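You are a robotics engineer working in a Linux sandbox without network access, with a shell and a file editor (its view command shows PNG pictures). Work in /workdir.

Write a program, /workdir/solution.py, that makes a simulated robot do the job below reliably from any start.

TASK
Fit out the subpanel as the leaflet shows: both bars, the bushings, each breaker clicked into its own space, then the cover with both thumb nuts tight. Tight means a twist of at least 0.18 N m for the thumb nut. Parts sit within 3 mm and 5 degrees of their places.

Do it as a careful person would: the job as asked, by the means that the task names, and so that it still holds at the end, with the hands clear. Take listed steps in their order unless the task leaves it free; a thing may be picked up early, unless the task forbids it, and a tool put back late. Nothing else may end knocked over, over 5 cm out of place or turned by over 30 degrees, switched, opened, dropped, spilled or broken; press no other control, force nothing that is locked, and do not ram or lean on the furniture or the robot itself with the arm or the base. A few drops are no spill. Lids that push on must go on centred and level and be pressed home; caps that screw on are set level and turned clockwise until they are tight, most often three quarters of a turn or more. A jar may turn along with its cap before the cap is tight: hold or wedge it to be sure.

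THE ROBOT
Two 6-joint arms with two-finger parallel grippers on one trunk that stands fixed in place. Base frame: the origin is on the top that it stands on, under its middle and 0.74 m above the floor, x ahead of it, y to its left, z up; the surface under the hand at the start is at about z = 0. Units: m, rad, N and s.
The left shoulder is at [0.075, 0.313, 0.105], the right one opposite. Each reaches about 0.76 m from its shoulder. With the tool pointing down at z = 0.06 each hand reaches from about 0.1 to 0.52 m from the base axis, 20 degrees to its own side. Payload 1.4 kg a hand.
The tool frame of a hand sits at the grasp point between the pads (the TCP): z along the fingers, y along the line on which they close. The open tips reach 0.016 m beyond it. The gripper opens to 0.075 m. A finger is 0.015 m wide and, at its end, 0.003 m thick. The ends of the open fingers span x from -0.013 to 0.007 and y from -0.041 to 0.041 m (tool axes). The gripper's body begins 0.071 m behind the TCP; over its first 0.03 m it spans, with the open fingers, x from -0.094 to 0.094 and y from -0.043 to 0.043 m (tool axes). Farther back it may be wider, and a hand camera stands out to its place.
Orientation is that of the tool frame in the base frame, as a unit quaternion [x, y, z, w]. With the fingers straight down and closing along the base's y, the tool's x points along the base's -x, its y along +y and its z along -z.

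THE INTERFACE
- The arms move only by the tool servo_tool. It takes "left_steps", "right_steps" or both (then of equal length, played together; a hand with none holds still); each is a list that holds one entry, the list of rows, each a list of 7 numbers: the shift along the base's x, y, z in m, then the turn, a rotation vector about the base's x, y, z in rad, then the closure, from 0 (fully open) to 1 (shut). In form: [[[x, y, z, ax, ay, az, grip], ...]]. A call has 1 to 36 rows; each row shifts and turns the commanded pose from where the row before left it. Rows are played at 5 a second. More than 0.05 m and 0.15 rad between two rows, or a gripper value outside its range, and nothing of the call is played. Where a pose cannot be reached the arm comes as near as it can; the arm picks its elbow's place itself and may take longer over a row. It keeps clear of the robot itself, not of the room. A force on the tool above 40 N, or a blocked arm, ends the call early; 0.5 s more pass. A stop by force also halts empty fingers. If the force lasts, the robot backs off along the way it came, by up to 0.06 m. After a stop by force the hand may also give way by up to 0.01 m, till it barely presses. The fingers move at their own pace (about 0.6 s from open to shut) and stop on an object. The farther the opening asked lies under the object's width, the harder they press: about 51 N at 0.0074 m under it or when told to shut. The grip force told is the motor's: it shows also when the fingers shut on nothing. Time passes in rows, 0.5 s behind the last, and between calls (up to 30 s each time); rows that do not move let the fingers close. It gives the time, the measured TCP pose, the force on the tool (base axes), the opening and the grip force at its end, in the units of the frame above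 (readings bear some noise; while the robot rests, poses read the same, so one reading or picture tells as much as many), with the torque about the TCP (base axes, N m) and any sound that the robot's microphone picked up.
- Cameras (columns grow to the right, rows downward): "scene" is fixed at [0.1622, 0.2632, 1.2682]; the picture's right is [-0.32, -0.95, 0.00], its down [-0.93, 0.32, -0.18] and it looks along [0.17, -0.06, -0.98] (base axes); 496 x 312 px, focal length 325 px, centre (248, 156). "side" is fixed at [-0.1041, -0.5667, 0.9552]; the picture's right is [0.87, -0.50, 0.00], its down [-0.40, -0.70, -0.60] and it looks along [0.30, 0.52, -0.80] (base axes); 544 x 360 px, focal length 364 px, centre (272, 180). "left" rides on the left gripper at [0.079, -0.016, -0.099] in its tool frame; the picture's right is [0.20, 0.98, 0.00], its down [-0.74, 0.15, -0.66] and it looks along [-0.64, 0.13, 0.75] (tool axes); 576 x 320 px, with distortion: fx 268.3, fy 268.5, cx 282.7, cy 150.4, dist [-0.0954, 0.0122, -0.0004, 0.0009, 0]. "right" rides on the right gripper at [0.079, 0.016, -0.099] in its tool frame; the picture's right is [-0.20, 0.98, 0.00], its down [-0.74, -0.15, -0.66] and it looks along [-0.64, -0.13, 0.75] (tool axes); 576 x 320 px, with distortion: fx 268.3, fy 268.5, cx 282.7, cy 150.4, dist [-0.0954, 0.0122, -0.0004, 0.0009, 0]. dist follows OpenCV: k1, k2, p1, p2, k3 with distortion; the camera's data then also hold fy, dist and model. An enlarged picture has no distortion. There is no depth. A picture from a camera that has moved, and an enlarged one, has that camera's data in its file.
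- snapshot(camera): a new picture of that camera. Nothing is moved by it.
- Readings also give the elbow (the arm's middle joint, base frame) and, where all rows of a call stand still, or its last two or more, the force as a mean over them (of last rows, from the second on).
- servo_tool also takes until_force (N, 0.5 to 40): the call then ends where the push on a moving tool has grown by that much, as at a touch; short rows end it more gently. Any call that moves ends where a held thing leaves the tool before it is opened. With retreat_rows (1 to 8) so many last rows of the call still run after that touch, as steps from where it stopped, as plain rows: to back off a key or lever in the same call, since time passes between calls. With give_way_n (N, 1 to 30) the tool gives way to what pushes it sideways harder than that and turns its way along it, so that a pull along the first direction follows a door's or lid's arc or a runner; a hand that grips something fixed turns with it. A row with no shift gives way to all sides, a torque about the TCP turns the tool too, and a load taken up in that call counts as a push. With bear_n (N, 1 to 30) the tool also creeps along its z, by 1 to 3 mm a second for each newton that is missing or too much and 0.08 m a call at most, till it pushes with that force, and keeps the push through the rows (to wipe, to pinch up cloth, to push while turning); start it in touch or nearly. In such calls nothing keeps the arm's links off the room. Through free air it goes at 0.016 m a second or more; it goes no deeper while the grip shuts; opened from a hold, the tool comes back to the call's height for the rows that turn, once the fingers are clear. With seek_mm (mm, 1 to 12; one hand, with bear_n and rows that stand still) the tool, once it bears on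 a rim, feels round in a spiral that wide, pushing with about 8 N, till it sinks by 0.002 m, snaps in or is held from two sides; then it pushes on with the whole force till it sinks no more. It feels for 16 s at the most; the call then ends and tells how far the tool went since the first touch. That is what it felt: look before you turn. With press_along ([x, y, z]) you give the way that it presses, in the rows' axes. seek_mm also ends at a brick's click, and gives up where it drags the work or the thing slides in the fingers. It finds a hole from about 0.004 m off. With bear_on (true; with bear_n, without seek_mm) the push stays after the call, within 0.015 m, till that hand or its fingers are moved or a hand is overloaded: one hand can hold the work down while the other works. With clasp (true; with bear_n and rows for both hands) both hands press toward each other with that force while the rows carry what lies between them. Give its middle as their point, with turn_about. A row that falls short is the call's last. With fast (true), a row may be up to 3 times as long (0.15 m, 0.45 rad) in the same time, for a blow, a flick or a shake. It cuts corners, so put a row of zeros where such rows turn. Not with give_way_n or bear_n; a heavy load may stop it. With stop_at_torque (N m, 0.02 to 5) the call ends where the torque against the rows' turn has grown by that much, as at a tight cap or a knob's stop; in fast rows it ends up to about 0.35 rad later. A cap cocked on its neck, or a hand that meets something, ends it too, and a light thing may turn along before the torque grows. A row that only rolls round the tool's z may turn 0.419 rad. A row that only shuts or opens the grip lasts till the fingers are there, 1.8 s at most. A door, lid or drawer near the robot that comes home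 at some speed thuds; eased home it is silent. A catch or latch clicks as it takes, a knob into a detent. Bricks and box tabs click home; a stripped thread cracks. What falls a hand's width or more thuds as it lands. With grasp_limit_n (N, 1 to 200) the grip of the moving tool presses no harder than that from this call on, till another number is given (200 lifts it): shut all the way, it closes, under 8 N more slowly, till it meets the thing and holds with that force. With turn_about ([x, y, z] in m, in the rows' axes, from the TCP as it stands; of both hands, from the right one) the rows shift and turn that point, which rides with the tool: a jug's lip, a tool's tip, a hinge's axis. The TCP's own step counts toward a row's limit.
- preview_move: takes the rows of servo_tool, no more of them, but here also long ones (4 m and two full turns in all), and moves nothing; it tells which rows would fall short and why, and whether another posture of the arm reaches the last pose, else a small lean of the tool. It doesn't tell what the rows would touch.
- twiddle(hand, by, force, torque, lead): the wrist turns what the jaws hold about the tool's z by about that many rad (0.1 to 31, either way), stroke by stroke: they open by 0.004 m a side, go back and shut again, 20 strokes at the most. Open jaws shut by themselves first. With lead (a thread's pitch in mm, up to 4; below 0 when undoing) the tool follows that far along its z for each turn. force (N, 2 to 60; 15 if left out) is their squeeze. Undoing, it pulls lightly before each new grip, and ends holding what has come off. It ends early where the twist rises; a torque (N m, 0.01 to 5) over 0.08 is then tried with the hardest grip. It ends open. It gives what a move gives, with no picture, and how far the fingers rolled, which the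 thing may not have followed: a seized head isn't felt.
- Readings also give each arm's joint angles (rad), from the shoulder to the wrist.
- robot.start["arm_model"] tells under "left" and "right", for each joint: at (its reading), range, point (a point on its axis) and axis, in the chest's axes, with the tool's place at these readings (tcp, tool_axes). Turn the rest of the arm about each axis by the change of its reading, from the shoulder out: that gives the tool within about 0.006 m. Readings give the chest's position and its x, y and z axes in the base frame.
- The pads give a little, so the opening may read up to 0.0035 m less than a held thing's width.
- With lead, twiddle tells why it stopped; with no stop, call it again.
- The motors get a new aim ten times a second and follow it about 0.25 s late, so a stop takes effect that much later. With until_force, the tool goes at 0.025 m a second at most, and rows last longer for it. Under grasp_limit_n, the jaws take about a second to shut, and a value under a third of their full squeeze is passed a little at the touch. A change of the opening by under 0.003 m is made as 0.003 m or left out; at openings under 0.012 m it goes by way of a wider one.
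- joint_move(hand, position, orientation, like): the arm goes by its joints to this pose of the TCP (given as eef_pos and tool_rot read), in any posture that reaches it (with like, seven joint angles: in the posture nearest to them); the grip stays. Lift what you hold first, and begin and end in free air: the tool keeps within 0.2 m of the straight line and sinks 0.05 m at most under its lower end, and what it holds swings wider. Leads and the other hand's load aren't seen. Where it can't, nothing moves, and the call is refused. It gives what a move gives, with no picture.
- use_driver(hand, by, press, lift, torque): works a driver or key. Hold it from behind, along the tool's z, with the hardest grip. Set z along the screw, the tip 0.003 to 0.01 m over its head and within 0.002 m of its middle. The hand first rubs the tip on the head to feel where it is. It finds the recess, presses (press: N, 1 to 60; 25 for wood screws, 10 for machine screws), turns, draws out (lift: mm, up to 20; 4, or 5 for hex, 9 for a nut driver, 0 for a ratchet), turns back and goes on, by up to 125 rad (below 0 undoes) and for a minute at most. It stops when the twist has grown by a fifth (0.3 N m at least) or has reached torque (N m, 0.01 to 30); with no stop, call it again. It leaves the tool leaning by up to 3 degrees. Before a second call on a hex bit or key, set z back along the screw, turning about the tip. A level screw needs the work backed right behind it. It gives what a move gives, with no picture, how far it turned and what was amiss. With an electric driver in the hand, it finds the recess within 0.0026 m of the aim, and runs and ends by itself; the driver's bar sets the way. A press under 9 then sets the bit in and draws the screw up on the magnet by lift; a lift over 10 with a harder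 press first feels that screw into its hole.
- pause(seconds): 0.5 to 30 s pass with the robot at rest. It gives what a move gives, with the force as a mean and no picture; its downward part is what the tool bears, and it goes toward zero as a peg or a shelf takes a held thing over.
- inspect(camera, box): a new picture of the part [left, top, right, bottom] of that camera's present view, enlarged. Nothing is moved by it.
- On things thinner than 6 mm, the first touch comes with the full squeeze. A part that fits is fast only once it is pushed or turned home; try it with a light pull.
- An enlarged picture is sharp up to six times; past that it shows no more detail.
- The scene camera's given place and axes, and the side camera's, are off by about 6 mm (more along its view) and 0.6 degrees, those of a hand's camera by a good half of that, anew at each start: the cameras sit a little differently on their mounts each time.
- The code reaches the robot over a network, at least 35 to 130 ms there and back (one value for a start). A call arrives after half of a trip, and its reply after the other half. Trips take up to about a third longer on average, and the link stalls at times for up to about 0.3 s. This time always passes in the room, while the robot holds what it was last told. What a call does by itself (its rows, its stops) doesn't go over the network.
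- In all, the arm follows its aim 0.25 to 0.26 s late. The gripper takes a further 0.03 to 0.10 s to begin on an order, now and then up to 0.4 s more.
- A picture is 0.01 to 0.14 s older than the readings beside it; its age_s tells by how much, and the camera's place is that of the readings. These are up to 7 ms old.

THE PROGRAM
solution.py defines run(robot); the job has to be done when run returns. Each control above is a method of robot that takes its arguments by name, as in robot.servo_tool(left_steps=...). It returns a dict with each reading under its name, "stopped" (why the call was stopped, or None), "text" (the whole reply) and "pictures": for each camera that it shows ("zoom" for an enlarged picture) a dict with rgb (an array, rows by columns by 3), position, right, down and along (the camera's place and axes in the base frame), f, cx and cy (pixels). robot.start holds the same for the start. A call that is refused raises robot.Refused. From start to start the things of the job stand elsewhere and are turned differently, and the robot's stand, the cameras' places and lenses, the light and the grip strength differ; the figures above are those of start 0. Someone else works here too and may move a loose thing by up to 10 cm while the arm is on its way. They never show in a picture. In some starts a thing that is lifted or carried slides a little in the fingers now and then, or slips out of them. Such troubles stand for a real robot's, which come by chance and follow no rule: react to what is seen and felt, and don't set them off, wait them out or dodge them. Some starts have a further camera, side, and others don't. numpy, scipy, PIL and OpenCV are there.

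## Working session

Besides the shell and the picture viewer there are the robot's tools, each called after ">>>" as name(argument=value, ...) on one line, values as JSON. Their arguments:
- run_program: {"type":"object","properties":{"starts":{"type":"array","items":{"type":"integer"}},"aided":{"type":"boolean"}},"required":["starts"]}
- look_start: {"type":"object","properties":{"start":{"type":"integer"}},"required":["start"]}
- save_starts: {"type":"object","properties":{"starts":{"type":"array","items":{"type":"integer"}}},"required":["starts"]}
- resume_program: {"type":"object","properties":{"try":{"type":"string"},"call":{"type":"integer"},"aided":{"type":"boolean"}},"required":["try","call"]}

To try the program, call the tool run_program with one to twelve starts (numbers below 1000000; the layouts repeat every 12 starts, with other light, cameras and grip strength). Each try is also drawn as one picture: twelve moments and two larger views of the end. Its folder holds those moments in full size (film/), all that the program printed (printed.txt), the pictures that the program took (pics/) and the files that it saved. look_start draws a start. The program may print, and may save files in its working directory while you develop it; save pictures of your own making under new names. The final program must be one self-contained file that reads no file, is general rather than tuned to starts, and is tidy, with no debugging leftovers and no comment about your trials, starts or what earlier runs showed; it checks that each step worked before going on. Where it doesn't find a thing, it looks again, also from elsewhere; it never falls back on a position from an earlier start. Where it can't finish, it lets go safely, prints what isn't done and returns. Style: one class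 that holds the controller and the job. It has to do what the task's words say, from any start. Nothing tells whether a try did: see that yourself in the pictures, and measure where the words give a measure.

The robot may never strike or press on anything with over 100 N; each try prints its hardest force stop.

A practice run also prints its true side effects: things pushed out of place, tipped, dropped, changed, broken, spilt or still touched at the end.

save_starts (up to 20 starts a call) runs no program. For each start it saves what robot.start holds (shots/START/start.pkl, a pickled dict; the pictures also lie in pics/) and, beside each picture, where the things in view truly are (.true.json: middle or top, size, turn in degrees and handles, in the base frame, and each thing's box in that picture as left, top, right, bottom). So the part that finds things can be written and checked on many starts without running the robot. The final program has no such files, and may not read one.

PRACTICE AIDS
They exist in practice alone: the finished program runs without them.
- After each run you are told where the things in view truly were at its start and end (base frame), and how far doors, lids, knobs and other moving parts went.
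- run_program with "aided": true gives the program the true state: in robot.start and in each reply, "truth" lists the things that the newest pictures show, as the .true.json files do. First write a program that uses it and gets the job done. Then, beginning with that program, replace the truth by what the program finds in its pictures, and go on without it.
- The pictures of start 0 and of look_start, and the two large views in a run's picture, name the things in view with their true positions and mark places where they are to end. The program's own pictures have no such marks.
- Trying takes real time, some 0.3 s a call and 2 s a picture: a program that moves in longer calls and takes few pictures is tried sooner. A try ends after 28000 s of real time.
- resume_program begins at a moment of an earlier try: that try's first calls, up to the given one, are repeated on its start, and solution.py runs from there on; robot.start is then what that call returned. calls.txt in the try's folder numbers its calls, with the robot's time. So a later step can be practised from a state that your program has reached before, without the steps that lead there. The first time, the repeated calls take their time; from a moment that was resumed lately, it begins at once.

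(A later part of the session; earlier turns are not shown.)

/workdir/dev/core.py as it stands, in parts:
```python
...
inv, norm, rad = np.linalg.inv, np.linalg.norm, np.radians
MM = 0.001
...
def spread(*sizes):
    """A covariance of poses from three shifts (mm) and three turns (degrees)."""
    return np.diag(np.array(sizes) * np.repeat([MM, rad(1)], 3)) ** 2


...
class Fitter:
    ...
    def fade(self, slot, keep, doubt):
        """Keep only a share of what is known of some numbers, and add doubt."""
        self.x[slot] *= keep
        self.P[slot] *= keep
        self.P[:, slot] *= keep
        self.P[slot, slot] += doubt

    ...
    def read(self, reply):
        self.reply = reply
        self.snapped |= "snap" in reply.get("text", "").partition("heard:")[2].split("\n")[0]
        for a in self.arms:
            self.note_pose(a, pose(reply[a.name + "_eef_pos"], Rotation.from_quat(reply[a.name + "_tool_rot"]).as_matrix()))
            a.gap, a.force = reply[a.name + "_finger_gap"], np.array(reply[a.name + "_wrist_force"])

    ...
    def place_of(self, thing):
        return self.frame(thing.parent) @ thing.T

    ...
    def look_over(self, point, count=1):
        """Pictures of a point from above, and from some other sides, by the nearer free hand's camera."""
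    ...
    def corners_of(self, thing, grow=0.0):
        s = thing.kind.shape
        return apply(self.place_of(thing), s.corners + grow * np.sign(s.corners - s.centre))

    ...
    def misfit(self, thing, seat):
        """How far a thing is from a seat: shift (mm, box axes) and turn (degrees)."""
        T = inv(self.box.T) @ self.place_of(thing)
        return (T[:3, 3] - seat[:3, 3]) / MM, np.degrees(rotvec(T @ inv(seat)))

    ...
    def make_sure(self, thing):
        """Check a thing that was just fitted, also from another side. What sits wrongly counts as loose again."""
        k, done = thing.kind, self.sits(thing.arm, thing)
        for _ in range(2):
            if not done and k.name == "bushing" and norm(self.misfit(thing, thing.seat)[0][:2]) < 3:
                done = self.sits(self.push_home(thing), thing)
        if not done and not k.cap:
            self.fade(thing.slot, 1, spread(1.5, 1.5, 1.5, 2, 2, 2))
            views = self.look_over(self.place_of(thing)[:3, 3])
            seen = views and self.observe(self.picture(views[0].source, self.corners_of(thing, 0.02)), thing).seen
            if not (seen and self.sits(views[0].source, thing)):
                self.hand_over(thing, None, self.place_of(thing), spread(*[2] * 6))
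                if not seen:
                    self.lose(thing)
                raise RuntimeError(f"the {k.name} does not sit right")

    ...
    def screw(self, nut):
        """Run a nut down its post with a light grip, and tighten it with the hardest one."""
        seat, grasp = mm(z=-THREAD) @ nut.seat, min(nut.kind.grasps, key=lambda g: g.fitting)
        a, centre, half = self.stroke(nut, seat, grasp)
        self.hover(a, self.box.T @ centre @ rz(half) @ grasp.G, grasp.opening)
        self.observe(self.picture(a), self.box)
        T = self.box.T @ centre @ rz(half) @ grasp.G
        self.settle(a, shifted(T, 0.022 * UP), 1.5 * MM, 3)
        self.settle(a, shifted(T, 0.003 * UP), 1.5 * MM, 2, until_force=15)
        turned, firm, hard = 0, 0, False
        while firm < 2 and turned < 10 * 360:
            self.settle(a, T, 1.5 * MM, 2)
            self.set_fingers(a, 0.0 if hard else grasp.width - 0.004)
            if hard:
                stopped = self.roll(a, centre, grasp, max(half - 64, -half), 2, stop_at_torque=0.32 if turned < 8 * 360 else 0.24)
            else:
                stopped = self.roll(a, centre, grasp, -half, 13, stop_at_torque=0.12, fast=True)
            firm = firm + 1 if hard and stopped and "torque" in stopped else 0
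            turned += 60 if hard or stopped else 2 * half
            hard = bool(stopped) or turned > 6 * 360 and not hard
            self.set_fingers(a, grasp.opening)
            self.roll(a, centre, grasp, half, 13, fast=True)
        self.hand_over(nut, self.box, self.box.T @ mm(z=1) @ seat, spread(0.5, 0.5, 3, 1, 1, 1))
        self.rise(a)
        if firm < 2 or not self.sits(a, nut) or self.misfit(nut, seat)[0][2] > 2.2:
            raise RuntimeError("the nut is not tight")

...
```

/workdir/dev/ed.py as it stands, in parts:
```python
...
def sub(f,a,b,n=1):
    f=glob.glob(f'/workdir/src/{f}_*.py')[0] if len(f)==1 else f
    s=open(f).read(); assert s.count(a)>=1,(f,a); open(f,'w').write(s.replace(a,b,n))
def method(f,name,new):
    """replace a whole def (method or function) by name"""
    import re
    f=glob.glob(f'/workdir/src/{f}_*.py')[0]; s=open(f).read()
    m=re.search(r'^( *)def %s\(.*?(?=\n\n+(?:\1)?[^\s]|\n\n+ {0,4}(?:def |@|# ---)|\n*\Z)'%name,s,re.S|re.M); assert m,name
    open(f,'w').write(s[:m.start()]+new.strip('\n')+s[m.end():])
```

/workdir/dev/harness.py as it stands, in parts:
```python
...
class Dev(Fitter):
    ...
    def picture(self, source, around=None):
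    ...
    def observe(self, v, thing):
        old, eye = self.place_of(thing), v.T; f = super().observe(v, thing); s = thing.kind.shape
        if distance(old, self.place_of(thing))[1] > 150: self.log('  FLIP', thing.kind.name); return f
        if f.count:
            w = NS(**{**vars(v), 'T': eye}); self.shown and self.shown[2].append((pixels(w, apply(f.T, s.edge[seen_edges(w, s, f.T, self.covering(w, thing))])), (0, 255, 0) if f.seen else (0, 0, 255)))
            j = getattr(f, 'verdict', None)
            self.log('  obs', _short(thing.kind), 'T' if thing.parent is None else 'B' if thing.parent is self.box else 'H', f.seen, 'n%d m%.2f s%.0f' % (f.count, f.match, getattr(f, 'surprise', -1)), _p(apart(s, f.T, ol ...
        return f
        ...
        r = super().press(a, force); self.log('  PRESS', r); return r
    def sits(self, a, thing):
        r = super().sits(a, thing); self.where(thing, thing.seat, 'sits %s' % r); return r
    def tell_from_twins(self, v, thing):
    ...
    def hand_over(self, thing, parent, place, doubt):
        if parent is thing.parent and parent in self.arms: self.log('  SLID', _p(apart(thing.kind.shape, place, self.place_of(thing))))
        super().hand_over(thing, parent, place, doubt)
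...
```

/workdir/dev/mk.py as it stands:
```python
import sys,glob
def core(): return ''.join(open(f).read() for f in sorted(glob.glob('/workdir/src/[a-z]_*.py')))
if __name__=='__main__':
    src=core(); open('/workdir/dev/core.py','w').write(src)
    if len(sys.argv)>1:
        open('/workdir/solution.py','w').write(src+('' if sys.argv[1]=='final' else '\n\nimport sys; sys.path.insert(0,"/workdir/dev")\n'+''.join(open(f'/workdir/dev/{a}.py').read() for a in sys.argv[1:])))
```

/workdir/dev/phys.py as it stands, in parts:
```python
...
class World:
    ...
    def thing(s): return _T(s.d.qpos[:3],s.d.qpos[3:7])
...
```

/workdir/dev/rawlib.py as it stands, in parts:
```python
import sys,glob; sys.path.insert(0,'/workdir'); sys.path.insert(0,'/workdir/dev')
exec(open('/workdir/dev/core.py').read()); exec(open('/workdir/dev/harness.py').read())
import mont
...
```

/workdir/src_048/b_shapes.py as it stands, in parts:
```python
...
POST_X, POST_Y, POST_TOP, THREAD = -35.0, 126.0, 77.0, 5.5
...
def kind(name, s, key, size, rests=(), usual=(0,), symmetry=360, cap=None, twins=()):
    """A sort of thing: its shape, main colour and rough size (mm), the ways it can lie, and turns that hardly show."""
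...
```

```bash
cd /workdir/dev; for r in 055_start1000 056_start2006; do grep -E "STEP|TROUBLE|ADOPT|DROP|FAILED|TAKE|LOCATE|FIT s|PUT|DRAG" ../runs/$r/log.txt | cut -c1-150; done; cat sm.sh
```

```text
 602   839 STEP fitting the white breaker
 613   847 TAKE white breaker right axis 0  lean 30 [159 -646 12]
 622   864 PUT [240 -637 0]
 631   879 TAKE white breaker right axis 0  lean 6 [240 -636 0]
 643   903 DROP sabotage white breaker in box at [-86 44 171]
 645   905 !! TROUBLE fitting the white breaker RuntimeError('sabotage')
 663   940   LOCATE white breaker score 2.92 [-52 38 59] up [-0.4 -0.9 0.1] true-err [4 4 1] tilt 85 cpu 5
 663   940   ADOPT white breaker [203 -293 55] up [-0.4 -0.9 0.1] score 2.92
 663   940 TAKE white breaker left axis 0  lean 41 [203 -293 55]
 676   959 PUT [120 -77 0]
 685   972 TAKE white breaker right axis 0  lean 0 [120 -77 0]
 715  1020   FIT sits True [-0.2 0.1 -0.2] [0.1 0.2 0.0]
 715  1020 STEP withdrawing
 907  1183 STEP fitting the cover
 918  1190 TAKE cover right axis 0  lean 10 [285 46 12]
 931  1213 DROP sabotage cover in box at [38 137 132]
 933  1215 !! TROUBLE fitting the cover RuntimeError('sabotage')
 951  1241   LOCATE cover score 4.81 [48 168 67] up [-0.2 -0.3 0.9] true-err [1 0 -0] tilt 19 cpu 5
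 951  1241   ADOPT cover [293 -135 57] up [-0.2 -0.3 0.9] score 4.81
 951  1241 TAKE cover right axis 0  lean 11 [293 -135 57]
 977  1276   FIT sits True [-0.2 0.0 0.5] [-0.2 -0.4 -0.1]
 977  1276 STEP withdrawing
#!/bin/bash
# summary of a run: repeated troubles are counted
for d in "$@"; do for f in /workdir/runs/$d*/log.txt; do echo "== $f"; grep -h "LOCATE\|TWIN\|PUSH\|TROUBLE\|DROP\|FLIP\|FAILED\|SLID\|MARK end\|Traceback\|sits False" $f | sed 's/!! TROUBLE //; s/fitting the //; s/RuntimeError//; s/== MARK //' | cut -c1-${W:-120} | awk '{k=$0; sub(/^ *[0-9]+ +[0-9]+ /,"",k); if(k==p){n++}else{if(n)printf(" x%d",n+1); if(NR>1)print ""; printf("%s",$0); n=0}; p=k} END{if(n)printf(" x%d",n+1); print ""}' | head -${N:-25}; done; done
```

```bash
cd /workdir/dev; python3 mk.py harness full sab; rm -rf ../src_057; cp -r ../src ../src_057
```

```text
(no output)
```

>>> run_program(starts=[300,301,304,305,308,310], aided=true)

```text
start 300: the program ran to its end; ended at 1756 s after 1145 calls; force stops 1, the hardest at 40 N; side effects: none; picture: runs/057_start300/film.png
truly, at the start (base frame, m): neutral bar middle [0.49, 0.297, 0.008], turned -96.0 degrees; ground bar middle [0.596, 0.421, 0.008], turned -112.0 degrees; cable bushing middle [0.636, 0.502, 0.013], turned 3.0 degrees; cable bushing middle [0.408, 0.335, 0.013], turned 31.0 degrees; cable bushing middle [0.435, 0.181, 0.013], turned -93.0 degrees; subpanel cover middle [0.355, 0.546, 0.021], turned -97.0 degrees; orange double breaker middle [0.419, -0.171, 0.025], turned -139.0 degrees; yellow breaker middle [0.207, -0.182, 0.012], turned 104.0 degrees; white breaker middle [0.496, 0.021, 0.012], turned 27.0 degrees; blue breaker middle [0.128, 0.049, 0.012], turned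 -124.0 degrees; yellow breaker middle [0.274, -0.424, 0.012], turned 107.0 degrees; yellow breaker middle [0.427, 0.043, 0.012], turned 178.0 degrees; white breaker middle [0.51, -0.285, 0.012], turned -170.0 degrees; thumb nut middle [0.098, -0.182, 0.008], turned 163.0 degrees; thumb nut middle [0.502, -0.064, 0.008], turned 101.0 degrees; cable staple carton middle [0.67, -0.35, 0.035], turned -99.0 degrees
truly, at the end (base frame, m): neutral bar middle [0.244, 0.209, 0.034], turned 90.0 degrees; ground bar middle [0.244, 0.093, 0.034], turned 90.0 degrees; cable bushing middle [0.201, 0.08, 0.049], turned -90.0 degrees; cable bushing middle [0.201, 0.22, 0.049], turned -90.0 degrees; cable bushing middle [0.202, 0.15, 0.049], turned -90.0 degrees; subpanel cover middle [0.296, 0.149, 0.073], turned -90.0 degrees; orange double breaker middle [0.321, 0.226, 0.047], turned -90.0 degrees; yellow breaker middle [0.321, 0.188, 0.047], turned -90.0 degrees; white breaker middle [0.321, 0.061, 0.047], turned -90.0 degrees; blue breaker middle [0.321, 0.137, 0.047], turned -90.0 degrees; yellow breaker middle [0.321, 0.112, 0.047], turned -90.0 degrees; yellow breaker middle [0.321, 0.087, 0.047], turned -90.0 degrees; white breaker middle [0.321, 0.163, 0.047], turned -90.0 degrees; thumb nut middle [0.26, 0.024, 0.072], turned -115.0 degrees; thumb nut middle [0.26, 0.276, 0.072], turned 2.0 degrees
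The subpanel is fitted out.

start 301: the program ran to its end; ended at 1623 s after 1137 calls; force stops 1, the hardest at 44 N; side effects: none; picture: runs/057_start301/film.png
truly, at the start (base frame, m): neutral bar middle [0.44, 0.288, 0.008], turned -57.0 degrees; ground bar middle [0.613, 0.47, 0.008], turned 139.0 degrees; cable bushing middle [0.473, 0.183, 0.013], turned 142.0 degrees; cable bushing middle [0.522, -0.051, 0.013], turned 61.0 degrees; cable bushing middle [0.425, 0.155, 0.013], turned -93.0 degrees; subpanel cover middle [0.29, 0.522, 0.019], turned 163.0 degrees; orange double breaker middle [0.315, -0.186, 0.025], turned -23.0 degrees; yellow breaker middle [0.236, -0.352, 0.012], turned -157.0 degrees; white breaker middle [0.44, -0.26, 0.012], turned 21.0 degrees; blue breaker middle [0.131, 0.015, 0.012], turned 39.0 degrees; yellow breaker middle [0.337, -0.294, 0.012], turned 96.0 degrees; yellow breaker middle [0.145, -0.108, 0.012], turned -101.0 degrees; white breaker middle [0.472, 0.064, 0.012], turned 53.0 degrees; thumb nut middle [0.339, -0.101, 0.008], turned 121.0 degrees; thumb nut middle [0.467, -0.026, 0.008], turned 122.0 degrees; cable staple carton middle [0.67, -0.35, 0.035], turned -99.0 degrees
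truly, at the end (base frame, m): neutral bar middle [0.244, 0.208, 0.034], turned -90.0 degrees; ground bar middle [0.244, 0.092, 0.034], turned 90.0 degrees; cable bushing middle [0.202, 0.22, 0.049], turned 90.0 degrees; cable bushing middle [0.202, 0.15, 0.049], turned 90.0 degrees; cable bushing middle [0.202, 0.08, 0.049], turned -90.0 degrees; subpanel cover middle [0.295, 0.149, 0.073], turned -90.0 degrees; orange double breaker middle [0.321, 0.226, 0.047], turned -90.0 degrees; yellow breaker middle [0.321, 0.087, 0.047], turned -90.0 degrees; white breaker middle [0.321, 0.163, 0.047], turned -90.0 degrees; blue breaker middle [0.321, 0.137, 0.047], turned -90.0 degrees; yellow breaker middle [0.321, 0.188, 0.047], turned -90.0 degrees; yellow breaker middle [0.321, 0.112, 0.047], turned -90.0 degrees; white breaker middle [0.321, 0.061, 0.047], turned -90.0 degrees; thumb nut middle [0.26, 0.276, 0.072], turned -58.0 degrees; thumb nut middle [0.26, 0.024, 0.072], turned 164.0 degrees
The subpanel is fitted out.

start 304: the program ran to its end; ended at 1862 s after 1382 calls; force stops 0; side effects: none; picture: runs/057_start304/film.png
truly, at the start (base frame, m): neutral bar middle [0.479, 0.205, 0.008], turned 137.0 degrees; ground bar middle [0.573, 0.001, 0.008], turned -132.0 degrees; cable bushing middle [0.404, -0.226, 0.013], turned -79.0 degrees; cable bushing middle [0.463, -0.38, 0.013], turned 79.0 degrees; cable bushing middle [0.298, -0.529, 0.013], turned -107.0 degrees; subpanel cover middle [0.368, 0.081, 0.019], turned -4.0 degrees; orange double breaker middle [0.052, -0.497, 0.025], turned 60.0 degrees; yellow breaker middle [0.198, -0.499, 0.013], turned -73.0 degrees; white breaker middle [0.184, -0.632, 0.012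], turned -153.0 degrees; blue breaker middle [0.391, -0.488, 0.012], turned 48.0 degrees; yellow breaker middle [0.312, -0.669, 0.012], turned -86.0 degrees; yellow breaker middle [0.165, -0.854, 0.012], turned 143.0 degrees; white breaker middle [0.338, -0.826, 0.012], turned -142.0 degrees; thumb nut middle [0.071, -0.644, 0.008], turned 68.0 degrees; thumb nut middle [0.39, -0.571, 0.008], turned -138.0 degrees; leaflet middle [0.612, -0.313, 0.133], turned -85.0 degrees
truly, at the end (base frame, m): neutral bar middle [0.194, -0.243, 0.034], turned 90.0 degrees; ground bar middle [0.194, -0.358, 0.034], turned 90.0 degrees; cable bushing middle [0.151, -0.3, 0.049], turned -90.0 degrees; cable bushing middle [0.151, -0.37, 0.049], turned 90.0 degrees; cable bushing middle [0.152, -0.23, 0.049], turned -90.0 degrees; subpanel cover middle [0.246, -0.3, 0.073], turned -90.0 degrees; orange double breaker middle [0.271, -0.224, 0.047], turned -90.0 degrees; yellow breaker middle [0.271, -0.262, 0.047], turned -90.0 degrees; white breaker middle [0.271, -0.287, 0.047], turned -90.0 degrees; blue breaker middle [0.271, -0.313, 0.047], turned -90.0 degrees; yellow breaker middle [0.271, -0.338, 0.047], turned -90.0 degrees; yellow breaker middle [0.271, -0.363, 0.047], turned -90.0 degrees; white breaker middle [0.271, -0.389, 0.047], turned -90.0 degrees; thumb nut middle [0.21, -0.174, 0.072], turned 64.0 degrees; thumb nut middle [0.21, -0.426, 0.072], turned 130.0 degrees
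The subpanel is fitted out.

start 305: the program ran to its end; ended at 1592 s after 1217 calls; force stops 0; side effects: none; picture: runs/057_start305/film.png
truly, at the start (base frame, m): neutral bar middle [0.458, -0.16, 0.008], turned 118.0 degrees; ground bar middle [0.551, 0.065, 0.008], turned -98.0 degrees; cable bushing middle [0.444, -0.245, 0.013], turned 2.0 degrees; cable bushing middle [0.479, -0.084, 0.013], turned -41.0 degrees; cable bushing middle [0.301, -0.517, 0.013], turned -69.0 degrees; subpanel cover middle [0.407, 0.174, 0.023], turned -35.0 degrees; orange double breaker middle [0.381, -0.548, 0.025], turned -175.0 degrees; yellow breaker middle [0.482, -0.331, 0.012], turned 105.0 degrees; white breaker middle [0.503, -0.779, 0.012], turned 31.0 degrees; blue breaker middle [0.261, -0.627, 0.012], turned 36.0 degrees; yellow breaker middle [0.181, -0.86, 0.012], turned 178.0 degrees; yellow breaker middle [0.37, -0.705, 0.012], turned 163.0 degrees; white breaker middle [0.138, -0.706, 0.012], turned 132.0 degrees; thumb nut middle [0.259, -0.866, 0.008], turned -21.0 degrees; thumb nut middle [0.151, -0.524, 0.008], turned -63.0 degrees; leaflet middle [0.662, -0.437, 0.133], turned -94.0 degrees
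truly, at the end (base frame, m): neutral bar middle [0.244, -0.242, 0.034], turned -90.0 degrees; ground bar middle [0.244, -0.359, 0.034], turned 90.0 degrees; cable bushing middle [0.201, -0.23, 0.049], turned 90.0 degrees; cable bushing middle [0.202, -0.3, 0.049], turned -90.0 degrees; cable bushing middle [0.201, -0.37, 0.049], turned -90.0 degrees; subpanel cover middle [0.296, -0.301, 0.073], turned -90.0 degrees; orange double breaker middle [0.321, -0.224, 0.047], turned -90.0 degrees; yellow breaker middle [0.321, -0.262, 0.047], turned -90.0 degrees; white breaker middle [0.321, -0.389, 0.047], turned -90.0 degrees; blue breaker middle [0.321, -0.313, 0.047], turned -90.0 degrees; yellow breaker middle [0.321, -0.363, 0.047], turned -90.0 degrees; yellow breaker middle [0.321, -0.338, 0.047], turned -90.0 degrees; white breaker middle [0.321, -0.287, 0.047], turned -90.0 degrees; thumb nut middle [0.26, -0.426, 0.072], turned -174.0 degrees; thumb nut middle [0.26, -0.174, 0.072], turned -75.0 degrees
The subpanel is fitted out.

start 308: the program ran to its end; ended at 1615 s after 1134 calls; force stops 0; side effects: none; picture: runs/057_start308/film.png
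truly, at the start (base frame, m): neutral bar middle [0.527, 0.785, 0.008], turned -132.0 degrees; ground bar middle [0.578, 0.688, 0.008], turned 2.0 degrees; cable bushing middle [0.492, 0.27, 0.013], turned 132.0 degrees; cable bushing middle [0.474, 0.669, 0.013], turned 177.0 degrees; cable bushing middle [0.424, 0.529, 0.013], turned 108.0 degrees; subpanel cover middle [0.28, 0.672, 0.023], turned -92.0 degrees; orange double breaker middle [0.035, -0.111, 0.025], turned -111.0 degrees; yellow breaker middle [0.447, 0.376, 0.012], turned 3.0 degrees; white breaker middle [0.13, 0.049, 0.012], turned -55.0 degrees; blue breaker middle [0.331, -0.159, 0.012], turned -147.0 degrees; yellow breaker middle [0.308, 0.103, 0.012], turned 82.0 degrees; yellow breaker middle [0.427, 0.173, 0.012], turned -89.0 degrees; white breaker middle [0.409, 0.041, 0.012], turned -91.0 degrees; thumb nut middle [0.319, 0.179, 0.008], turned 0.0 degrees; thumb nut middle [0.309, 0.026, 0.008], turned 150.0 degrees; cable staple carton middle [0.67, -0.15, 0.035], turned -99.0 degrees
truly, at the end (base frame, m): neutral bar middle [0.244, 0.408, 0.034], turned -90.0 degrees; ground bar middle [0.244, 0.292, 0.034], turned 90.0 degrees; cable bushing middle [0.202, 0.35, 0.049], turned -90.0 degrees; cable bushing middle [0.201, 0.28, 0.049], turned 91.0 degrees; cable bushing middle [0.202, 0.42, 0.049], turned 90.0 degrees; subpanel cover middle [0.296, 0.35, 0.073], turned -90.0 degrees; orange double breaker middle [0.321, 0.426, 0.047], turned -90.0 degrees; yellow breaker middle [0.321, 0.287, 0.047], turned -90.0 degrees; white breaker middle [0.321, 0.261, 0.047], turned -90.0 degrees; blue breaker middle [0.321, 0.337, 0.047], turned -90.0 degrees; yellow breaker middle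 [0.321, 0.388, 0.047], turned -90.0 degrees; yellow breaker middle [0.321, 0.312, 0.047], turned -90.0 degrees; white breaker middle [0.321, 0.363, 0.047], turned -90.0 degrees; thumb nut middle [0.26, 0.224, 0.072], turned 38.0 degrees; thumb nut middle [0.26, 0.476, 0.072], turned 55.0 degrees
The subpanel is fitted out.

start 310: the program ran to its end; ended at 2482 s after 1780 calls; force stops 0; side effects: none; picture: runs/057_start310/film.png
truly, at the start (base frame, m): neutral bar middle [0.352, 0.245, 0.008], turned 142.0 degrees; ground bar middle [0.574, -0.039, 0.008], turned -7.0 degrees; cable bushing middle [0.511, 0.014, 0.013], turned 105.0 degrees; cable bushing middle [0.42, -0.367, 0.013], turned -109.0 degrees; cable bushing middle [0.449, -0.287, 0.013], turned 121.0 degrees; subpanel cover middle [0.235, 0.011, 0.02], turned -167.0 degrees; orange double breaker middle [0.212, -0.808, 0.025], turned -131.0 degrees; yellow breaker middle [0.292, -0.503, 0.012], turned 175.0 degrees; white breaker middle [0.396, -0.644, 0.012], turned 84.0 degrees; blue breaker middle [0.296, -0.595, 0.012], turned 98.0 degrees; yellow breaker middle [0.355, -0.799, 0.012], turned -64.0 degrees; yellow breaker middle [0.117, -0.697, 0.012], turned 175.0 degrees; white breaker middle [0.099, -0.557, 0.012], turned -104.0 degrees; thumb nut middle [0.123, -0.373, 0.008], turned 149.0 degrees; thumb nut middle [0.43, -0.487, 0.008], turned 102.0 degrees
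truly, at the end (base frame, m): neutral bar middle [0.195, -0.242, 0.034], turned -90.0 degrees; ground bar middle [0.194, -0.358, 0.034], turned -90.0 degrees; cable bushing middle [0.152, -0.37, 0.049], turned 90.0 degrees; cable bushing middle [0.151, -0.23, 0.049], turned -90.0 degrees; cable bushing middle [0.152, -0.3, 0.049], turned -90.0 degrees; subpanel cover middle [0.246, -0.3, 0.073], turned -90.0 degrees; orange double breaker middle [0.271, -0.224, 0.047], turned -90.0 degrees; yellow breaker middle [0.271, -0.363, 0.047], turned -90.0 degrees; white breaker middle [0.271, -0.389, 0.047], turned -90.0 degrees; blue breaker middle [0.271, -0.313, 0.047], turned -90.0 degrees; yellow breaker middle [0.271, -0.262, 0.047], turned -90.0 degrees; yellow breaker middle [0.271, -0.338, 0.047], turned -90.0 degrees; white breaker middle [0.271, -0.287, 0.047], turned -90.0 degrees; thumb nut middle [0.21, -0.426, 0.072], turned -111.0 degrees; thumb nut middle [0.21, -0.174, 0.072], turned 83.0 degrees
FAILED fitting the nut
The subpanel is fitted out.
```

```bash
cd /workdir/dev; N=16 W=150 ./sm.sh 057
```

```text
== /workdir/runs/057_start300/log.txt
  73   160 neutral bar ('the neutral bar is not where it was')
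  95   201   TWIN neutral bar [0.0 -0.0 1.0] true-err [-2 -2 2] tilt 0
 683  1027 yellow breaker ('the right hand was held up: None')
 712  1068 yellow breaker ('the left hand was held up: None')
 735  1107 yellow breaker ('the left hand was held up: stopped in row 1 (left hand): the force on the tool passed its limit at 40 N (the readings are 
 747  1117 yellow breaker ('the yellow breaker has left the fingers')
1145  1756 end real 1773 cpu 194 pics 398 rss 837
== /workdir/runs/057_start301/log.txt
 290   397 orange breaker ('the orange breaker is not where it was')
 374   507   SLID [-1.0 2.9 -6.3][0.9 0.5 -0.1]
 394   542 DROP yellow breaker [326 164 195] box [293 148] stopped in row 11 (l of 15
 394   542 yellow breaker ('the left arm was held up on its way: stopped in row 11 (left hand): the held thing left the tool; the commanded pose is no
 411   563   LOCATE yellow breaker score 2.68 [26 -3 32] up [0.1 -1.0 -0.1] true-err [-3 -1 -1] tilt 103 cpu 6
 416   594   FLIP yellow breaker
 428   613 yellow breaker ('the fingers did not close on the yellow breaker')
 446   636   LOCATE yellow breaker score 2.74 [28 -4 30] up [0.1 -1.0 -0.1] true-err [-2 -1 -2] tilt 103 cpu 5
 449   652   FLIP yellow breaker
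 467   682 yellow breaker ('the left hand was held up: stopped in row 1 (left hand): the force on the tool passed its limit at 44 N (the readings are 
 493   717   FLIP yellow breaker
 681   970   SLID [-0.5 0.0 -5.7][0.4 1.3 -0.1]
1137  1623 end real 1658 cpu 164 pics 379 rss 798
== /workdir/runs/057_start304/log.txt
 218   316 bushing ('the right arm finds no clear way')
 419   529 DROP orange breaker [270 -234 135] box [245 -300] stopped in row 28 (r of 29
 419   529 orange breaker ('the right arm was held up on its way: stopped in row 28 (right hand): the held thing left the tool; the commanded pose is 
 437   561   LOCATE orange breaker score 2.00 [15 97 53] up [-0.1 0.7 0.7] true-err [3 -11 -0] tilt 15 cpu 6
 442   586   FLIP orange breaker
 450   593 orange breaker ('the right hand was held up: None')
 467   615 orange breaker ("the right hand was held up: stopped in row 2 (right hand): the force on the tool changed by as much as was asked; the comm
 487   638 orange breaker ('the right hand was held up: None')
 504   659 orange breaker ("the right hand was held up: stopped in row 2 (right hand): the force on the tool changed by as much as was asked; the comm
 525   686 orange breaker ('the left hand was held up: None') x2
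 561   738 orange breaker ('the orange breaker is not where it was')
 580   773   LOCATE orange breaker score 1.94 [10 104 52] up [0.1 0.0 1.0] true-err [1 1 -2] tilt 9 cpu 6
 585   797   FLIP orange breaker
 633   853 DROP yellow breaker [324 -677 117] box [245 -300] stopped in row 30 (r of 30
 633   853 yellow breaker ('the right arm was held up on its way: stopped in row 30 (right hand): the held thing left the tool; the commanded pose is 
 776  1037 DROP blue breaker [418 -412 137] box [245 -300] stopped in row 20 (r of 21
== /workdir/runs/057_start305/log.txt
 108   185   SLID [-0.9 1.3 3.0][-0.4 -1.5 0.5]
 109   188 DROP ground bar [456 3 123] box [299 -299] stopped in row 7 (le of 18
 109   188 ground bar ('the left arm was held up on its way: stopped in row 7 (left hand): the held thing left the tool; the commanded pose is now the
 152   239 DROP ground bar [238 -71 112] box [300 -299] stopped in row 8 (ri of 25
 152   239 ground bar ('the right arm was held up on its way: stopped in row 8 (right hand): the held thing left the tool; the commanded pose is now t
 174   268 DROP ground bar [189 -15 91] box [299 -299] stopped in row 3 (le of 20
 174   268 ground bar ('the left arm was held up on its way: stopped in row 3 (left hand): the held thing left the tool; the commanded pose is now the
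 189   288   TWIN ground bar [0.0 1.0 -0.0] true-err [2 -2 -0] tilt 90
 221   328 DROP ground bar [153 -23 151] box [300 -299] stopped in row 12 (r of 24
 221   328 ground bar ('the right arm was held up on its way: stopped in row 12 (right hand): the held thing left the tool; the commanded pose is now 
 378   501 orange breaker ('the orange breaker is not where it was')
 550   713 DROP white breaker [136 -693 112] box [299 -299] stopped in row 8 (ri of 25
 550   713 white breaker ('the right arm was held up on its way: stopped in row 8 (right hand): the held thing left the tool; the commanded pose is no
 640   818 DROP blue breaker [245 -643 49] box [299 -299] stopped in row 2 (ri of 2
 640   818 blue breaker ('the right hand was held up: stopped in row 2 (right hand): the held thing left the tool; the commanded pose is now the measu
1217  1592 end real 1634 cpu 161 pics 427 rss 793
== /workdir/runs/057_start308/log.txt
  75   150 DROP neutral bar [142 736 134] box [291 354] stopped in row 14 (l of 21
  75   150 neutral bar ('the left arm was held up on its way: stopped in row 14 (left hand): the held thing left the tool; the commanded pose is now t
  92   190   LOCATE neutral bar score 1.76 [-68 439 21] up [-0.0 0.2 -1.0] true-err [-8 4 -1] tilt 0 cpu 5
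  96   212   TWIN neutral bar [-0.0 -0.1 1.0] true-err [-7 5 0] tilt 0
 332   476 DROP orange breaker [315 423 127] box [290 354] stopped in row 21 (l of 22
 332   476 orange breaker ('the left arm was held up on its way: stopped in row 21 (left hand): the held thing left the tool; the commanded pose is no
 349   494   LOCATE orange breaker score 1.69 [49 58 55] up [-0.0 0.1 1.0] true-err [-5 6 -4] tilt 0 cpu 6
 360   513 orange breaker ('the left hand was held up: None')
 458   642 white breaker ('the white breaker is not where it was')
 659   935 DROP yellow breaker [439 111 78] box [290 353] stopped in row 4 (le of 4
 659   935 yellow breaker ('the left hand was held up: stopped in row 4 (left hand): the held thing left the tool; the commanded pose is now the measu
 817  1123 DROP white breaker [228 -33 164] box [290 353] stopped in row 11 (r of 29
 817  1123 white breaker ('the right arm was held up on its way: stopped in row 11 (right hand): the held thing left the tool; the commanded pose is n
 844  1172   SLID [-1.4 -1.0 7.6][10.0 -12.1 -0.1]
1134  1615 end real 1669 cpu 193 pics 399 rss 794
== /workdir/runs/057_start310/log.txt
 111   228   TWIN neutral bar [0.7 -0.0 -0.7] true-err [0 -1 -1] tilt 46
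 111   228 getting at the things ('the neutral bar sits otherwise in the fingers')
 115   238   TWIN neutral bar [0.0 0.0 1.0] true-err [2 2 4] tilt 5
 115   238 getting at the things ('the neutral bar sits otherwise in the fingers')
 141   299 DROP neutral bar [479 -550 31] box [246 -299] stopped in row 1 (ri of 1
 141   299 getting at the things ('the right hand was held up: stopped in row 1 (right hand): the held thing left the tool; the commanded pose is now 
 195   381 getting at the things ('the right arm finds no clear way') x2
 291   561 neutral bar ('the neutral bar is not where it was')
 306   583   TWIN neutral bar [0.0 -0.0 1.0] true-err [3 1 3] tilt 0
 479   801 DROP bushing [492 -24 107] box [247 -299] stopped in row 5 (le of 19
 479   801 bushing ('the left arm was held up on its way: stopped in row 5 (left hand): the held thing left the tool; the commanded pose is now the me
 522   853 bushing ('the right arm finds no clear way')
 653  1000 DROP orange breaker [239 -704 185] box [247 -299] stopped in row 8 (ri of 22
 653  1000 orange breaker ('the right arm was held up on its way: stopped in row 8 (right hand): the held thing left the tool; the commanded pose is n
 670  1026   LOCATE orange breaker score 3.06 [114 -369 33] up [0.7 -0.0 -0.7] true-err [3 -0 0] tilt 139 cpu 6
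 683  1049   FLIP orange breaker
```

```bash
cd /workdir/dev; N=60 W=130 ./sm.sh 057_start310 | tail -n +18; n=$(grep -n "STEP fitting the nut" ../runs/057_start310/log.txt | head -1 | cut -d: -f1); tail -n +$n ../runs/057_start310/log.txt | grep -E "STEP|FIT|TAKE|MARK" | cut -c1-110 | head -40
```

```text
 683  1049 orange breaker ('the orange breaker sits otherwise in the fingers')
 716  1085   FLIP orange breaker
 716  1085 orange breaker ('the orange breaker sits otherwise in the fingers')
 740  1113 orange breaker ('the orange breaker is not where it was')
 763  1139 DROP orange breaker [444 -293 94] box [247 -299] stopped in row 1 (ri of 17
 763  1139 orange breaker ('the right arm was held up on its way: stopped in row 1 (right hand): the held thing left the tool; the
 975  1395 DROP blue breaker [119 -546 137] box [247 -299] stopped in row 7 (ri of 32
 975  1395 blue breaker ('the right arm was held up on its way: stopped in row 7 (right hand): the held thing left the tool; the c
 996  1419 DROP blue breaker [125 -507 144] box [247 -299] stopped in row 15 (r of 36
 996  1419 blue breaker ('the right arm was held up on its way: stopped in row 15 (right hand): the held thing left the tool; the 
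1217  1686 DROP white breaker [425 -590 110] box [247 -299] stopped in row 7 (ri of 22
1217  1686 white breaker ('the right arm was held up on its way: stopped in row 7 (right hand): the held thing left the tool; the 
1445  2018   FIT sits False [0.3 -0.1 -8.7] [0.2 0.2 -0.0]
1445  2018 nut ('the nut is not tight')
1467  2044   FIT sits False [0.1 -0.2 -8.1] [0.2 0.1 -0.0]
1467  2044 nut ('the nut is not tight')
1490  2071   FIT sits False [0.1 -0.3 -8.8] [0.2 0.1 0.0]
1490  2071 nut ('the nut is not tight')
1492  2075   FIT sits False [0.4 -0.5 -7.7] [0.4 0.2 0.0]
1518  2106   FIT sits False [0.2 -0.2 -8.8] [0.2 0.2 0.0]
1518  2106 nut ('the nut is not tight')
1520  2110   FIT sits False [0.5 -0.5 -7.7] [0.4 0.3 0.0]
1546  2140   FIT sits False [0.1 -0.3 -9.0] [0.2 0.1 -0.0]
1546  2140 nut ('the nut is not tight')
1548  2145   FIT sits False [0.4 -0.5 -7.9] [0.4 0.2 0.0]
1574  2175   FIT sits False [0.2 -0.2 -8.9] [0.2 0.2 0.0]
1574  2175 nut ('the nut is not tight')
1576  2179   FIT sits False [0.4 -0.3 -7.8] [0.3 0.2 0.0]
1605  2213   FIT sits False [0.2 -0.2 -8.9] [0.2 0.2 0.0]
1605  2213 nut ('the nut is not tight')
1607  2217   FIT sits False [0.4 -0.3 -7.8] [0.4 0.2 0.0]
1633  2248   FIT sits False [0.2 -0.2 -9.0] [0.2 0.2 0.0]
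1633  2248 nut ('the nut is not tight')
1635  2252   FIT sits False [0.5 -0.5 -7.7] [0.4 0.3 0.0]
1663  2284   FIT sits False [0.2 -0.2 -8.7] [0.2 0.2 -0.0]
1663  2284 nut ('the nut is not tight')
1663  2284 FAILED nut real 2417 cpu 368 pics 556 rss 800
1780  2482 end real 2667 cpu 371 pics 573 rss 800
1336  1831 STEP fitting the nut
1346  1839 TAKE nut right axis 1  lean 0 [432 -486 0]
1362  1864   FIT lined [0.6 -0.8 10.6] [0.3 0.1 0.2]
1365  1867   FIT entered [0.5 0.4 1.1] [0.2 -0.3 0.1]
1368  1869   FIT sits True [0.2 0.0 0.6] [0.1 -0.0 -0.0]
1445  2018   FIT sits False [0.3 -0.1 -8.7] [0.2 0.2 -0.0]
1447  2022   FIT sits True [0.6 -0.4 -7.2] [0.4 0.3 0.0]
1467  2044   FIT sits False [0.1 -0.2 -8.1] [0.2 0.1 -0.0]
1469  2048   FIT sits True [0.3 -0.4 -7.0] [0.3 0.2 -0.0]
1490  2071   FIT sits False [0.1 -0.3 -8.8] [0.2 0.1 0.0]
1492  2075   FIT sits False [0.4 -0.5 -7.7] [0.4 0.2 0.0]
1497  2080   FIT sits True [0.8 -0.2 -6.2] [-0.7 -0.9 -0.0]
1518  2106   FIT sits False [0.2 -0.2 -8.8] [0.2 0.2 0.0]
1520  2110   FIT sits False [0.5 -0.5 -7.7] [0.4 0.3 0.0]
1525  2115   FIT sits True [0.8 -0.3 -6.3] [-0.6 -0.8 -0.0]
1546  2140   FIT sits False [0.1 -0.3 -9.0] [0.2 0.1 -0.0]
1548  2145   FIT sits False [0.4 -0.5 -7.9] [0.4 0.2 0.0]
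1553  2150   FIT sits True [1.0 -0.4 -6.2] [-0.6 -1.0 -0.0]
1574  2175   FIT sits False [0.2 -0.2 -8.9] [0.2 0.2 0.0]
1576  2179   FIT sits False [0.4 -0.3 -7.8] [0.3 0.2 0.0]
1581  2185   FIT sits True [0.8 -0.1 -6.3] [-0.6 -0.8 -0.1]
1605  2213   FIT sits False [0.2 -0.2 -8.9] [0.2 0.2 0.0]
1607  2217   FIT sits False [0.4 -0.3 -7.8] [0.4 0.2 0.0]
1612  2222   FIT sits True [0.8 -0.1 -6.4] [-0.6 -1.0 0.0]
1633  2248   FIT sits False [0.2 -0.2 -9.0] [0.2 0.2 0.0]
1635  2252   FIT sits False [0.5 -0.5 -7.7] [0.4 0.3 0.0]
1640  2257   FIT sits True [0.8 -0.2 -6.4] [-0.6 -0.8 -0.1]
1663  2284   FIT sits False [0.2 -0.2 -8.7] [0.2 0.2 -0.0]
1663  2284 == MARK FAILED fitting the nut real 2417 cpu 368 pics 556 rss 800
1663  2284 STEP fitting the nut
1674  2294 TAKE nut right axis 1  lean 0 [122 -436 0]
1689  2314   FIT lined [0.2 -0.8 10.2] [-0.2 -0.1 -0.1]
1694  2318   FIT entered [-0.1 -0.1 1.5] [0.1 0.0 0.1]
1697  2320   FIT sits True [0.1 0.2 -0.1] [-0.3 0.0 -0.0]
1778  2474   FIT sits True [-0.2 -0.0 -6.1] [0.1 -0.2 -0.0]
1778  2474 == MARK done fitting the nut real 2661 cpu 371 pics 573 rss 800
1778  2474 STEP withdrawing
1780  2482 == MARK done withdrawing real 2667 cpu 371 pics 573 rss 800
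1780  2482 == MARK end real 2667 cpu 371 pics 573 rss 800
```

```bash
cd /workdir/dev; cat > e3.py <<'EOF'
exec(open('ed.py').read())
method('h','sits','''    def sits(self, a, thing, depth=0.0):
        """See whether a thing that was let go sits in its seat, or a nut at least some depth down its post."""
        v = self.picture(a)
        self.observe(v, self.box)
        seen = self.observe(v, thing).seen
        shift, angles = self.misfit(thing, thing.seat)
        if thing.kind.name == "nut":
            shift[2], angles[2] = max(shift[2] + depth / MM, 0), 0
        return bool(seen) and norm(shift) < 2.2 and norm(angles) < 3.5

    def sits_on_second_look(self, thing, depth=0.0):
        """See the same from another side and more closely. None if the thing does not show there."""
        self.fade(thing.slot, 1, spread(1.5, 1.5, 1.5, 2, 2, 2))
        for v in self.look_over(self.place_of(thing)[:3, 3]):
            if self.observe(self.picture(v.source, self.corners_of(thing, 0.02)), thing).seen:
                return self.sits(v.source, thing, depth)
''')
sub('h','''            self.fade(thing.slot, 1, spread(1.5, 1.5, 1.5, 2, 2, 2))
            views = self.look_over(self.place_of(thing)[:3, 3])
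            seen = views and self.observe(self.picture(views[0].source, self.corners_of(thing, 0.02)), thing).seen
            if not (seen and self.sits(views[0].source, thing)):
                self.hand_over(thing, None, self.place_of(thing), spread(*[2] * 6))
                if not seen:
''','''            done = self.sits_on_second_look(thing)
            if not done:
                self.hand_over(thing, None, self.place_of(thing), spread(*[2] * 6))
                if done is None:
''')
sub('h','''        if firm < 2 or not self.sits(a, nut) or self.misfit(nut, seat)[0][2] > 2.2:''','''        if firm < 2 or not (self.sits(a, nut, THREAD / MM) or self.sits_on_second_look(nut, THREAD / MM)):''')
sub('h','shift[2] + depth / MM','shift[2] + depth')
sub('h','THREAD / MM) or self.sits_on_second_look(nut, THREAD / MM)','THREAD) or self.sits_on_second_look(nut, THREAD)')
sub('h','at least some depth down its post','at least some mm down its post')
sub('/workdir/dev/harness.py','''    def sits(self, a, thing):
        r = super().sits(a, thing)''','''    def sits(self, a, thing, *d):
        r = super().sits(a, thing, *d)''')
EOF
python3 e3.py; grep -n "THREAD" ../src/b_shapes.py | head -2; L=../runs/057_start300/log.txt; awk '$1>=668 && $1<=748' $L | grep -v "obs [bync][oeul] T\|PIC\|obs co\|obs wh\|obs nu" | cut -c1-175 | head -75
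```

```text
96:POST_X, POST_Y, POST_TOP, THREAD = -35.0, 126.0, 77.0, 5.5
 676  1006   obs yebr T True n163 m0.89 s0 [0.0 -0.0 -0.1][0.0 0.0 0.0] j2.08 sh0.66 true-err [-3 -0 0] tilt 90
 676  1006 TAKE yellow breaker right axis 2 odd lean 9 [389 44 12]
 677  1014   mv r 1 [-184.7 -646.9 237.9] miss [0.4 0.5 -1.3][0.2 -0.1 -0.1] F [-1 -1 2] gap 58.3    
 679  1023   mv r 39 [431.0 26.6 72.1] miss [-0.3 -0.0 0.1][0.1 -0.1 -0.2] F [3 2 1] gap 58.3    
 680  1023   obs yebr T True n232 m0.86 s1 [0.1 0.9 -0.1][0.1 0.0 -0.1] j2.11 sh0.91 true-err [-3 0 0] tilt 90
 681  1023   obs yebr T True n234 m0.77 s2 [-0.2 0.0 -0.7][0.0 0.1 0.1]  true-err [-3 -0 0] tilt 90
 682  1026   mv r 4 [422.9 13.4 55.1] miss [16.3 9.3 7.2][2.1 -4.2 0.2] F [5 3 7] gap 57.8  {'until_force': 22}  
 683  1027   mv r 2 [421.9 12.7 52.6] miss [15.2 8.8 4.6][2.2 -4.0 0.6] F [9 3 13] gap 57.3  {'until_force': 22}  
 683  1027 !! TROUBLE fitting the yellow breaker RuntimeError('the right hand was held up: None')
 683  1027 RECOVER
 685  1029   mv r 3 [442.9 -8.0 98.4] miss [-1.1 -0.7 -0.1][0.0 0.3 -0.1] F [-3 -2 -1] gap 58.3    
 686  1037   mv r 36 [-186.0 -647.6 234.2] miss [-2.0 0.8 -1.8][0.3 -0.4 0.6] F [-1 -2 2] gap 58.3    
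 695  1037   obs yebr T True n163 m0.89 s0 [0.1 -0.2 -0.0][0.0 0.0 0.1] j2.08 sh0.66 true-err [-3 -0 0] tilt 90
 695  1037 TAKE yellow breaker left axis 2 odd lean 3 [389 45 12]
 696  1044   mv l 1 [-180.4 643.2 228.8] miss [-0.4 0.7 0.8][0.1 0.2 0.1] F [2 -2 -2] gap 58.4    
 698  1054   mv l 39 [433.9 -14.1 72.7] miss [-0.1 0.8 2.0][-0.2 -0.2 0.3] F [1 -0 0] gap 58.4    
 699  1054   obs yebr T True n112 m0.83 s0 [0.2 -0.1 0.2][0.0 0.1 -0.3] j1.89 sh0.47 true-err [-3 -0 0] tilt 90
 700  1054   obs yebr T True n98 m0.81 s0 [-0.0 0.0 0.1][0.0 0.1 0.0]  true-err [-3 -0 0] tilt 90
 701  1057   mv l 4 [411.9 -1.7 44.6] miss [3.4 -9.5 -2.4][-2.0 -0.8 -0.2] F [3 -6 2] gap 58.3  {'until_force': 22}  
 702  1058   mv l 1 [411.2 -0.4 46.4] miss [2.7 -8.1 -0.8][-1.6 -0.2 0.1] F [2 -6 2] gap 58.3  {'until_force': 22}  
 703  1059   mv l 2 [409.1 0.1 34.2] miss [-0.1 -7.6 3.1][-2.1 -0.2 0.7] F [1 -9 6] gap 58.3  {'until_force': 20}  
 704  1060   mv l 1 [409.2 0.8 30.4] miss [-0.0 -7.0 -0.7][-2.1 -0.1 0.7] F [2 -13 7] gap 58.3  {'until_force': 20}  
 705  1061   mv l 1 [410.4 1.3 24.9] miss [0.8 -6.4 -0.3][-1.6 -0.4 0.2] F [-3 -11 7] gap 58.3    
 706  1062   mv l 1 [410.5 1.9 24.1] miss [0.9 -5.8 -1.3][-1.1 -0.1 0.3] F [-2 -15 8] gap 58.4    
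 707  1063   mv l 1 [389.9 3.9 21.4] miss [-20.9 2.0 -3.9][0.8 4.7 0.1] F [-12 -14 2] gap 0.0    
 707  1063   TEXT [-0.815 0.840 1.020 1.220 0.028 0.736] [0.815 0.841 0.000 1.019 1.222 1.545 -0.737] ["left joints allow a turn about the tool's z of: [1.222, -2.967]"]
 708  1064   mv l 1 [417.8 0.6 23.1] miss [28.3 -3.3 3.5][-1.5 -6.4 -0.3] F [2 -13 6] gap 57.5    
 708  1064   TEXT [-0.800 0.831 1.027 1.125 -0.033 0.764] [0.801 0.831 0.000 1.030 1.124 1.606 -0.764] ["left joints allow a turn about the tool's z of: [1.222, -2.967]"]
 709  1065   mv l 2 [417.0 1.0 35.2] miss [0.5 0.3 -5.6][0.2 0.1 0.1] F [-4 -8 -8] gap 57.9    
 710  1066   mv l 1 [416.6 1.4 39.6] miss [0.2 0.8 -1.3][0.6 0.3 0.1] F [-2 -9 -8] gap 57.9    
 711  1067   mv l 3 [420.7 0.5 70.3] miss [-8.8 13.0 0.9][3.0 2.0 -0.9] F [-3 -4 -5] gap 57.9    
 711  1067   TEXT [-0.798 0.902 0.715 1.394 -0.043 0.785] [0.799 0.902 0.000 0.712 1.396 1.614 -0.785] ["left joints allow a turn about the tool's z of: [1.222, -0.175]"]
 712  1068   mv l 1 [424.7 13.1 75.7] miss [-4.8 25.9 5.5][6.6 0.9 -0.3] F [3 -4 -0] gap 57.9    
 712  1068   TEXT [-0.794 0.914 0.685 1.442 -0.102 0.789] [0.794 0.915 0.000 0.686 1.442 1.674 -0.789] ["left joints allow a turn about the tool's z of: [1.222, -0.349]"]
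 712  1068 !! TROUBLE fitting the yellow breaker RuntimeError('the left hand was held up: None')
 712  1068 RECOVER
 715  1078   mv l 37 [-181.4 641.5 225.7] miss [-0.3 -2.1 -0.8][-0.3 0.8 -0.2] F [-2 3 2] gap 57.9    
 724  1078   obs yebr T True n163 m0.89 s0 [-0.1 -0.1 -0.1][0.0 0.0 0.2] j2.08 sh0.66 true-err [-3 -0 0] tilt 90
 724  1078 TAKE yellow breaker left axis 2 odd lean 23 [390 45 12]
 725  1086   mv l 1 [-181.6 642.6 227.0] miss [-0.2 1.0 1.5][0.4 0.1 -0.1] F [-0 -1 -0] gap 74.9    
 726  1094   mv l 36 [415.3 53.3 72.0] miss [0.7 0.6 0.1][0.3 0.1 0.7] F [-2 1 -1] gap 74.9    
 727  1094   obs yebr T True n319 m0.68 s0 [-0.3 0.1 -0.3][0.1 0.1 0.2] j1.74 sh1.00 true-err [-3 -0 0] tilt 90
 728  1094   obs yebr T True n311 m0.65 s1 [0.2 -0.2 -0.4][-0.0 0.2 0.1]  true-err [-3 -0 0] tilt 90
 729  1096   mv l 2 [416.0 53.3 50.1] miss [-0.2 0.4 1.2][0.2 -0.0 0.0] F [-2 1 -1] gap 74.9  {'until_force': 22}  
 730  1098   mv l 2 [416.7 53.0 34.0] miss [-0.7 0.0 1.1][0.2 0.1 0.0] F [0 -1 2] gap 74.9  {'until_force': 20}  
 731  1098   mv l 1 [417.3 53.3 25.1] miss [-0.6 0.3 -1.8][-0.1 0.0 -0.2] F [2 -1 1] gap 74.9    
 732  1099   mv l 1 [419.0 51.3 27.5] miss [1.1 -1.7 0.8][-0.3 -0.1 -0.4] F [-2 2 0] gap 74.9    
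 733  1105   mv l 1 [415.4 51.4 26.7] miss [-3.6 0.1 -1.1][0.1 1.0 -0.1] F [-1 1 -0] gap 64.0    
 734  1106   mv l 2 [416.3 52.3 32.3] miss [2.1 0.5 -11.8][0.8 -0.5 -0.5] F [0 -3 -26] gap 63.7    
 734  1106   TEXT [-0.603 0.451 1.616 0.699 0.266 0.866] [0.604 0.452 0.000 1.616 0.700 1.306 -0.867] ["left joints allow a turn about the tool's z of: [1.222, -2.967]"]
 735  1107   mv l 1 [417.5 52.9 34.3] miss [3.3 1.2 -9.9][1.3 -0.8 -1.7] F [0 -0 -2] gap 73.4   stopped in row 1 (left hand): the force on the tool passed its limit at 40 N (t
 735  1107 !! TROUBLE fitting the yellow breaker RuntimeError('the left hand was held up: stopped in row 1 (left hand): the force on the tool passed its limit at 40 N (the rea
 735  1107 RECOVER
 736  1108   mv l 3 [416.1 54.0 50.7] miss [-1.5 0.8 -14.0][1.1 0.6 -1.0] F [-1 -4 -30] gap 62.0    stops so far: 1, the hardest at 40 N
 736  1108   TEXT [-0.605 0.452 1.535 0.810 0.259 0.909] [0.604 0.454 0.000 1.534 0.812 1.312 -0.909] ["left joints allow a turn about the tool's z of: [1.047, -2.967]", 'stop
 745  1108 PUT [216 -86 12]
 746  1117   mv l 26 [244.4 -100.5 86.9] miss [0.9 0.4 15.2][-1.0 0.6 1.6] F [1 -3 1] gap 0.0    stops so far: 1, the hardest at 40 N
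 746  1117   TEXT [-1.110 0.550 1.222 1.124 0.393 1.169] [1.110 0.550 0.000 1.222 1.124 1.178 -1.169] ["left joints allow a turn about the tool's z of: [0.873, -3.316]", 'stop
 747  1117 !! TROUBLE fitting the yellow breaker RuntimeError('the yellow breaker has left the fingers')
 747  1117 RECOVER
 748  1118   mv l 3 [245.4 -101.7 119.7] miss [0.7 -1.8 3.1][-0.6 -0.2 -0.0] F [-2 3 -1] gap 0.0    stops so far: 1, the hardest at 40 N
```

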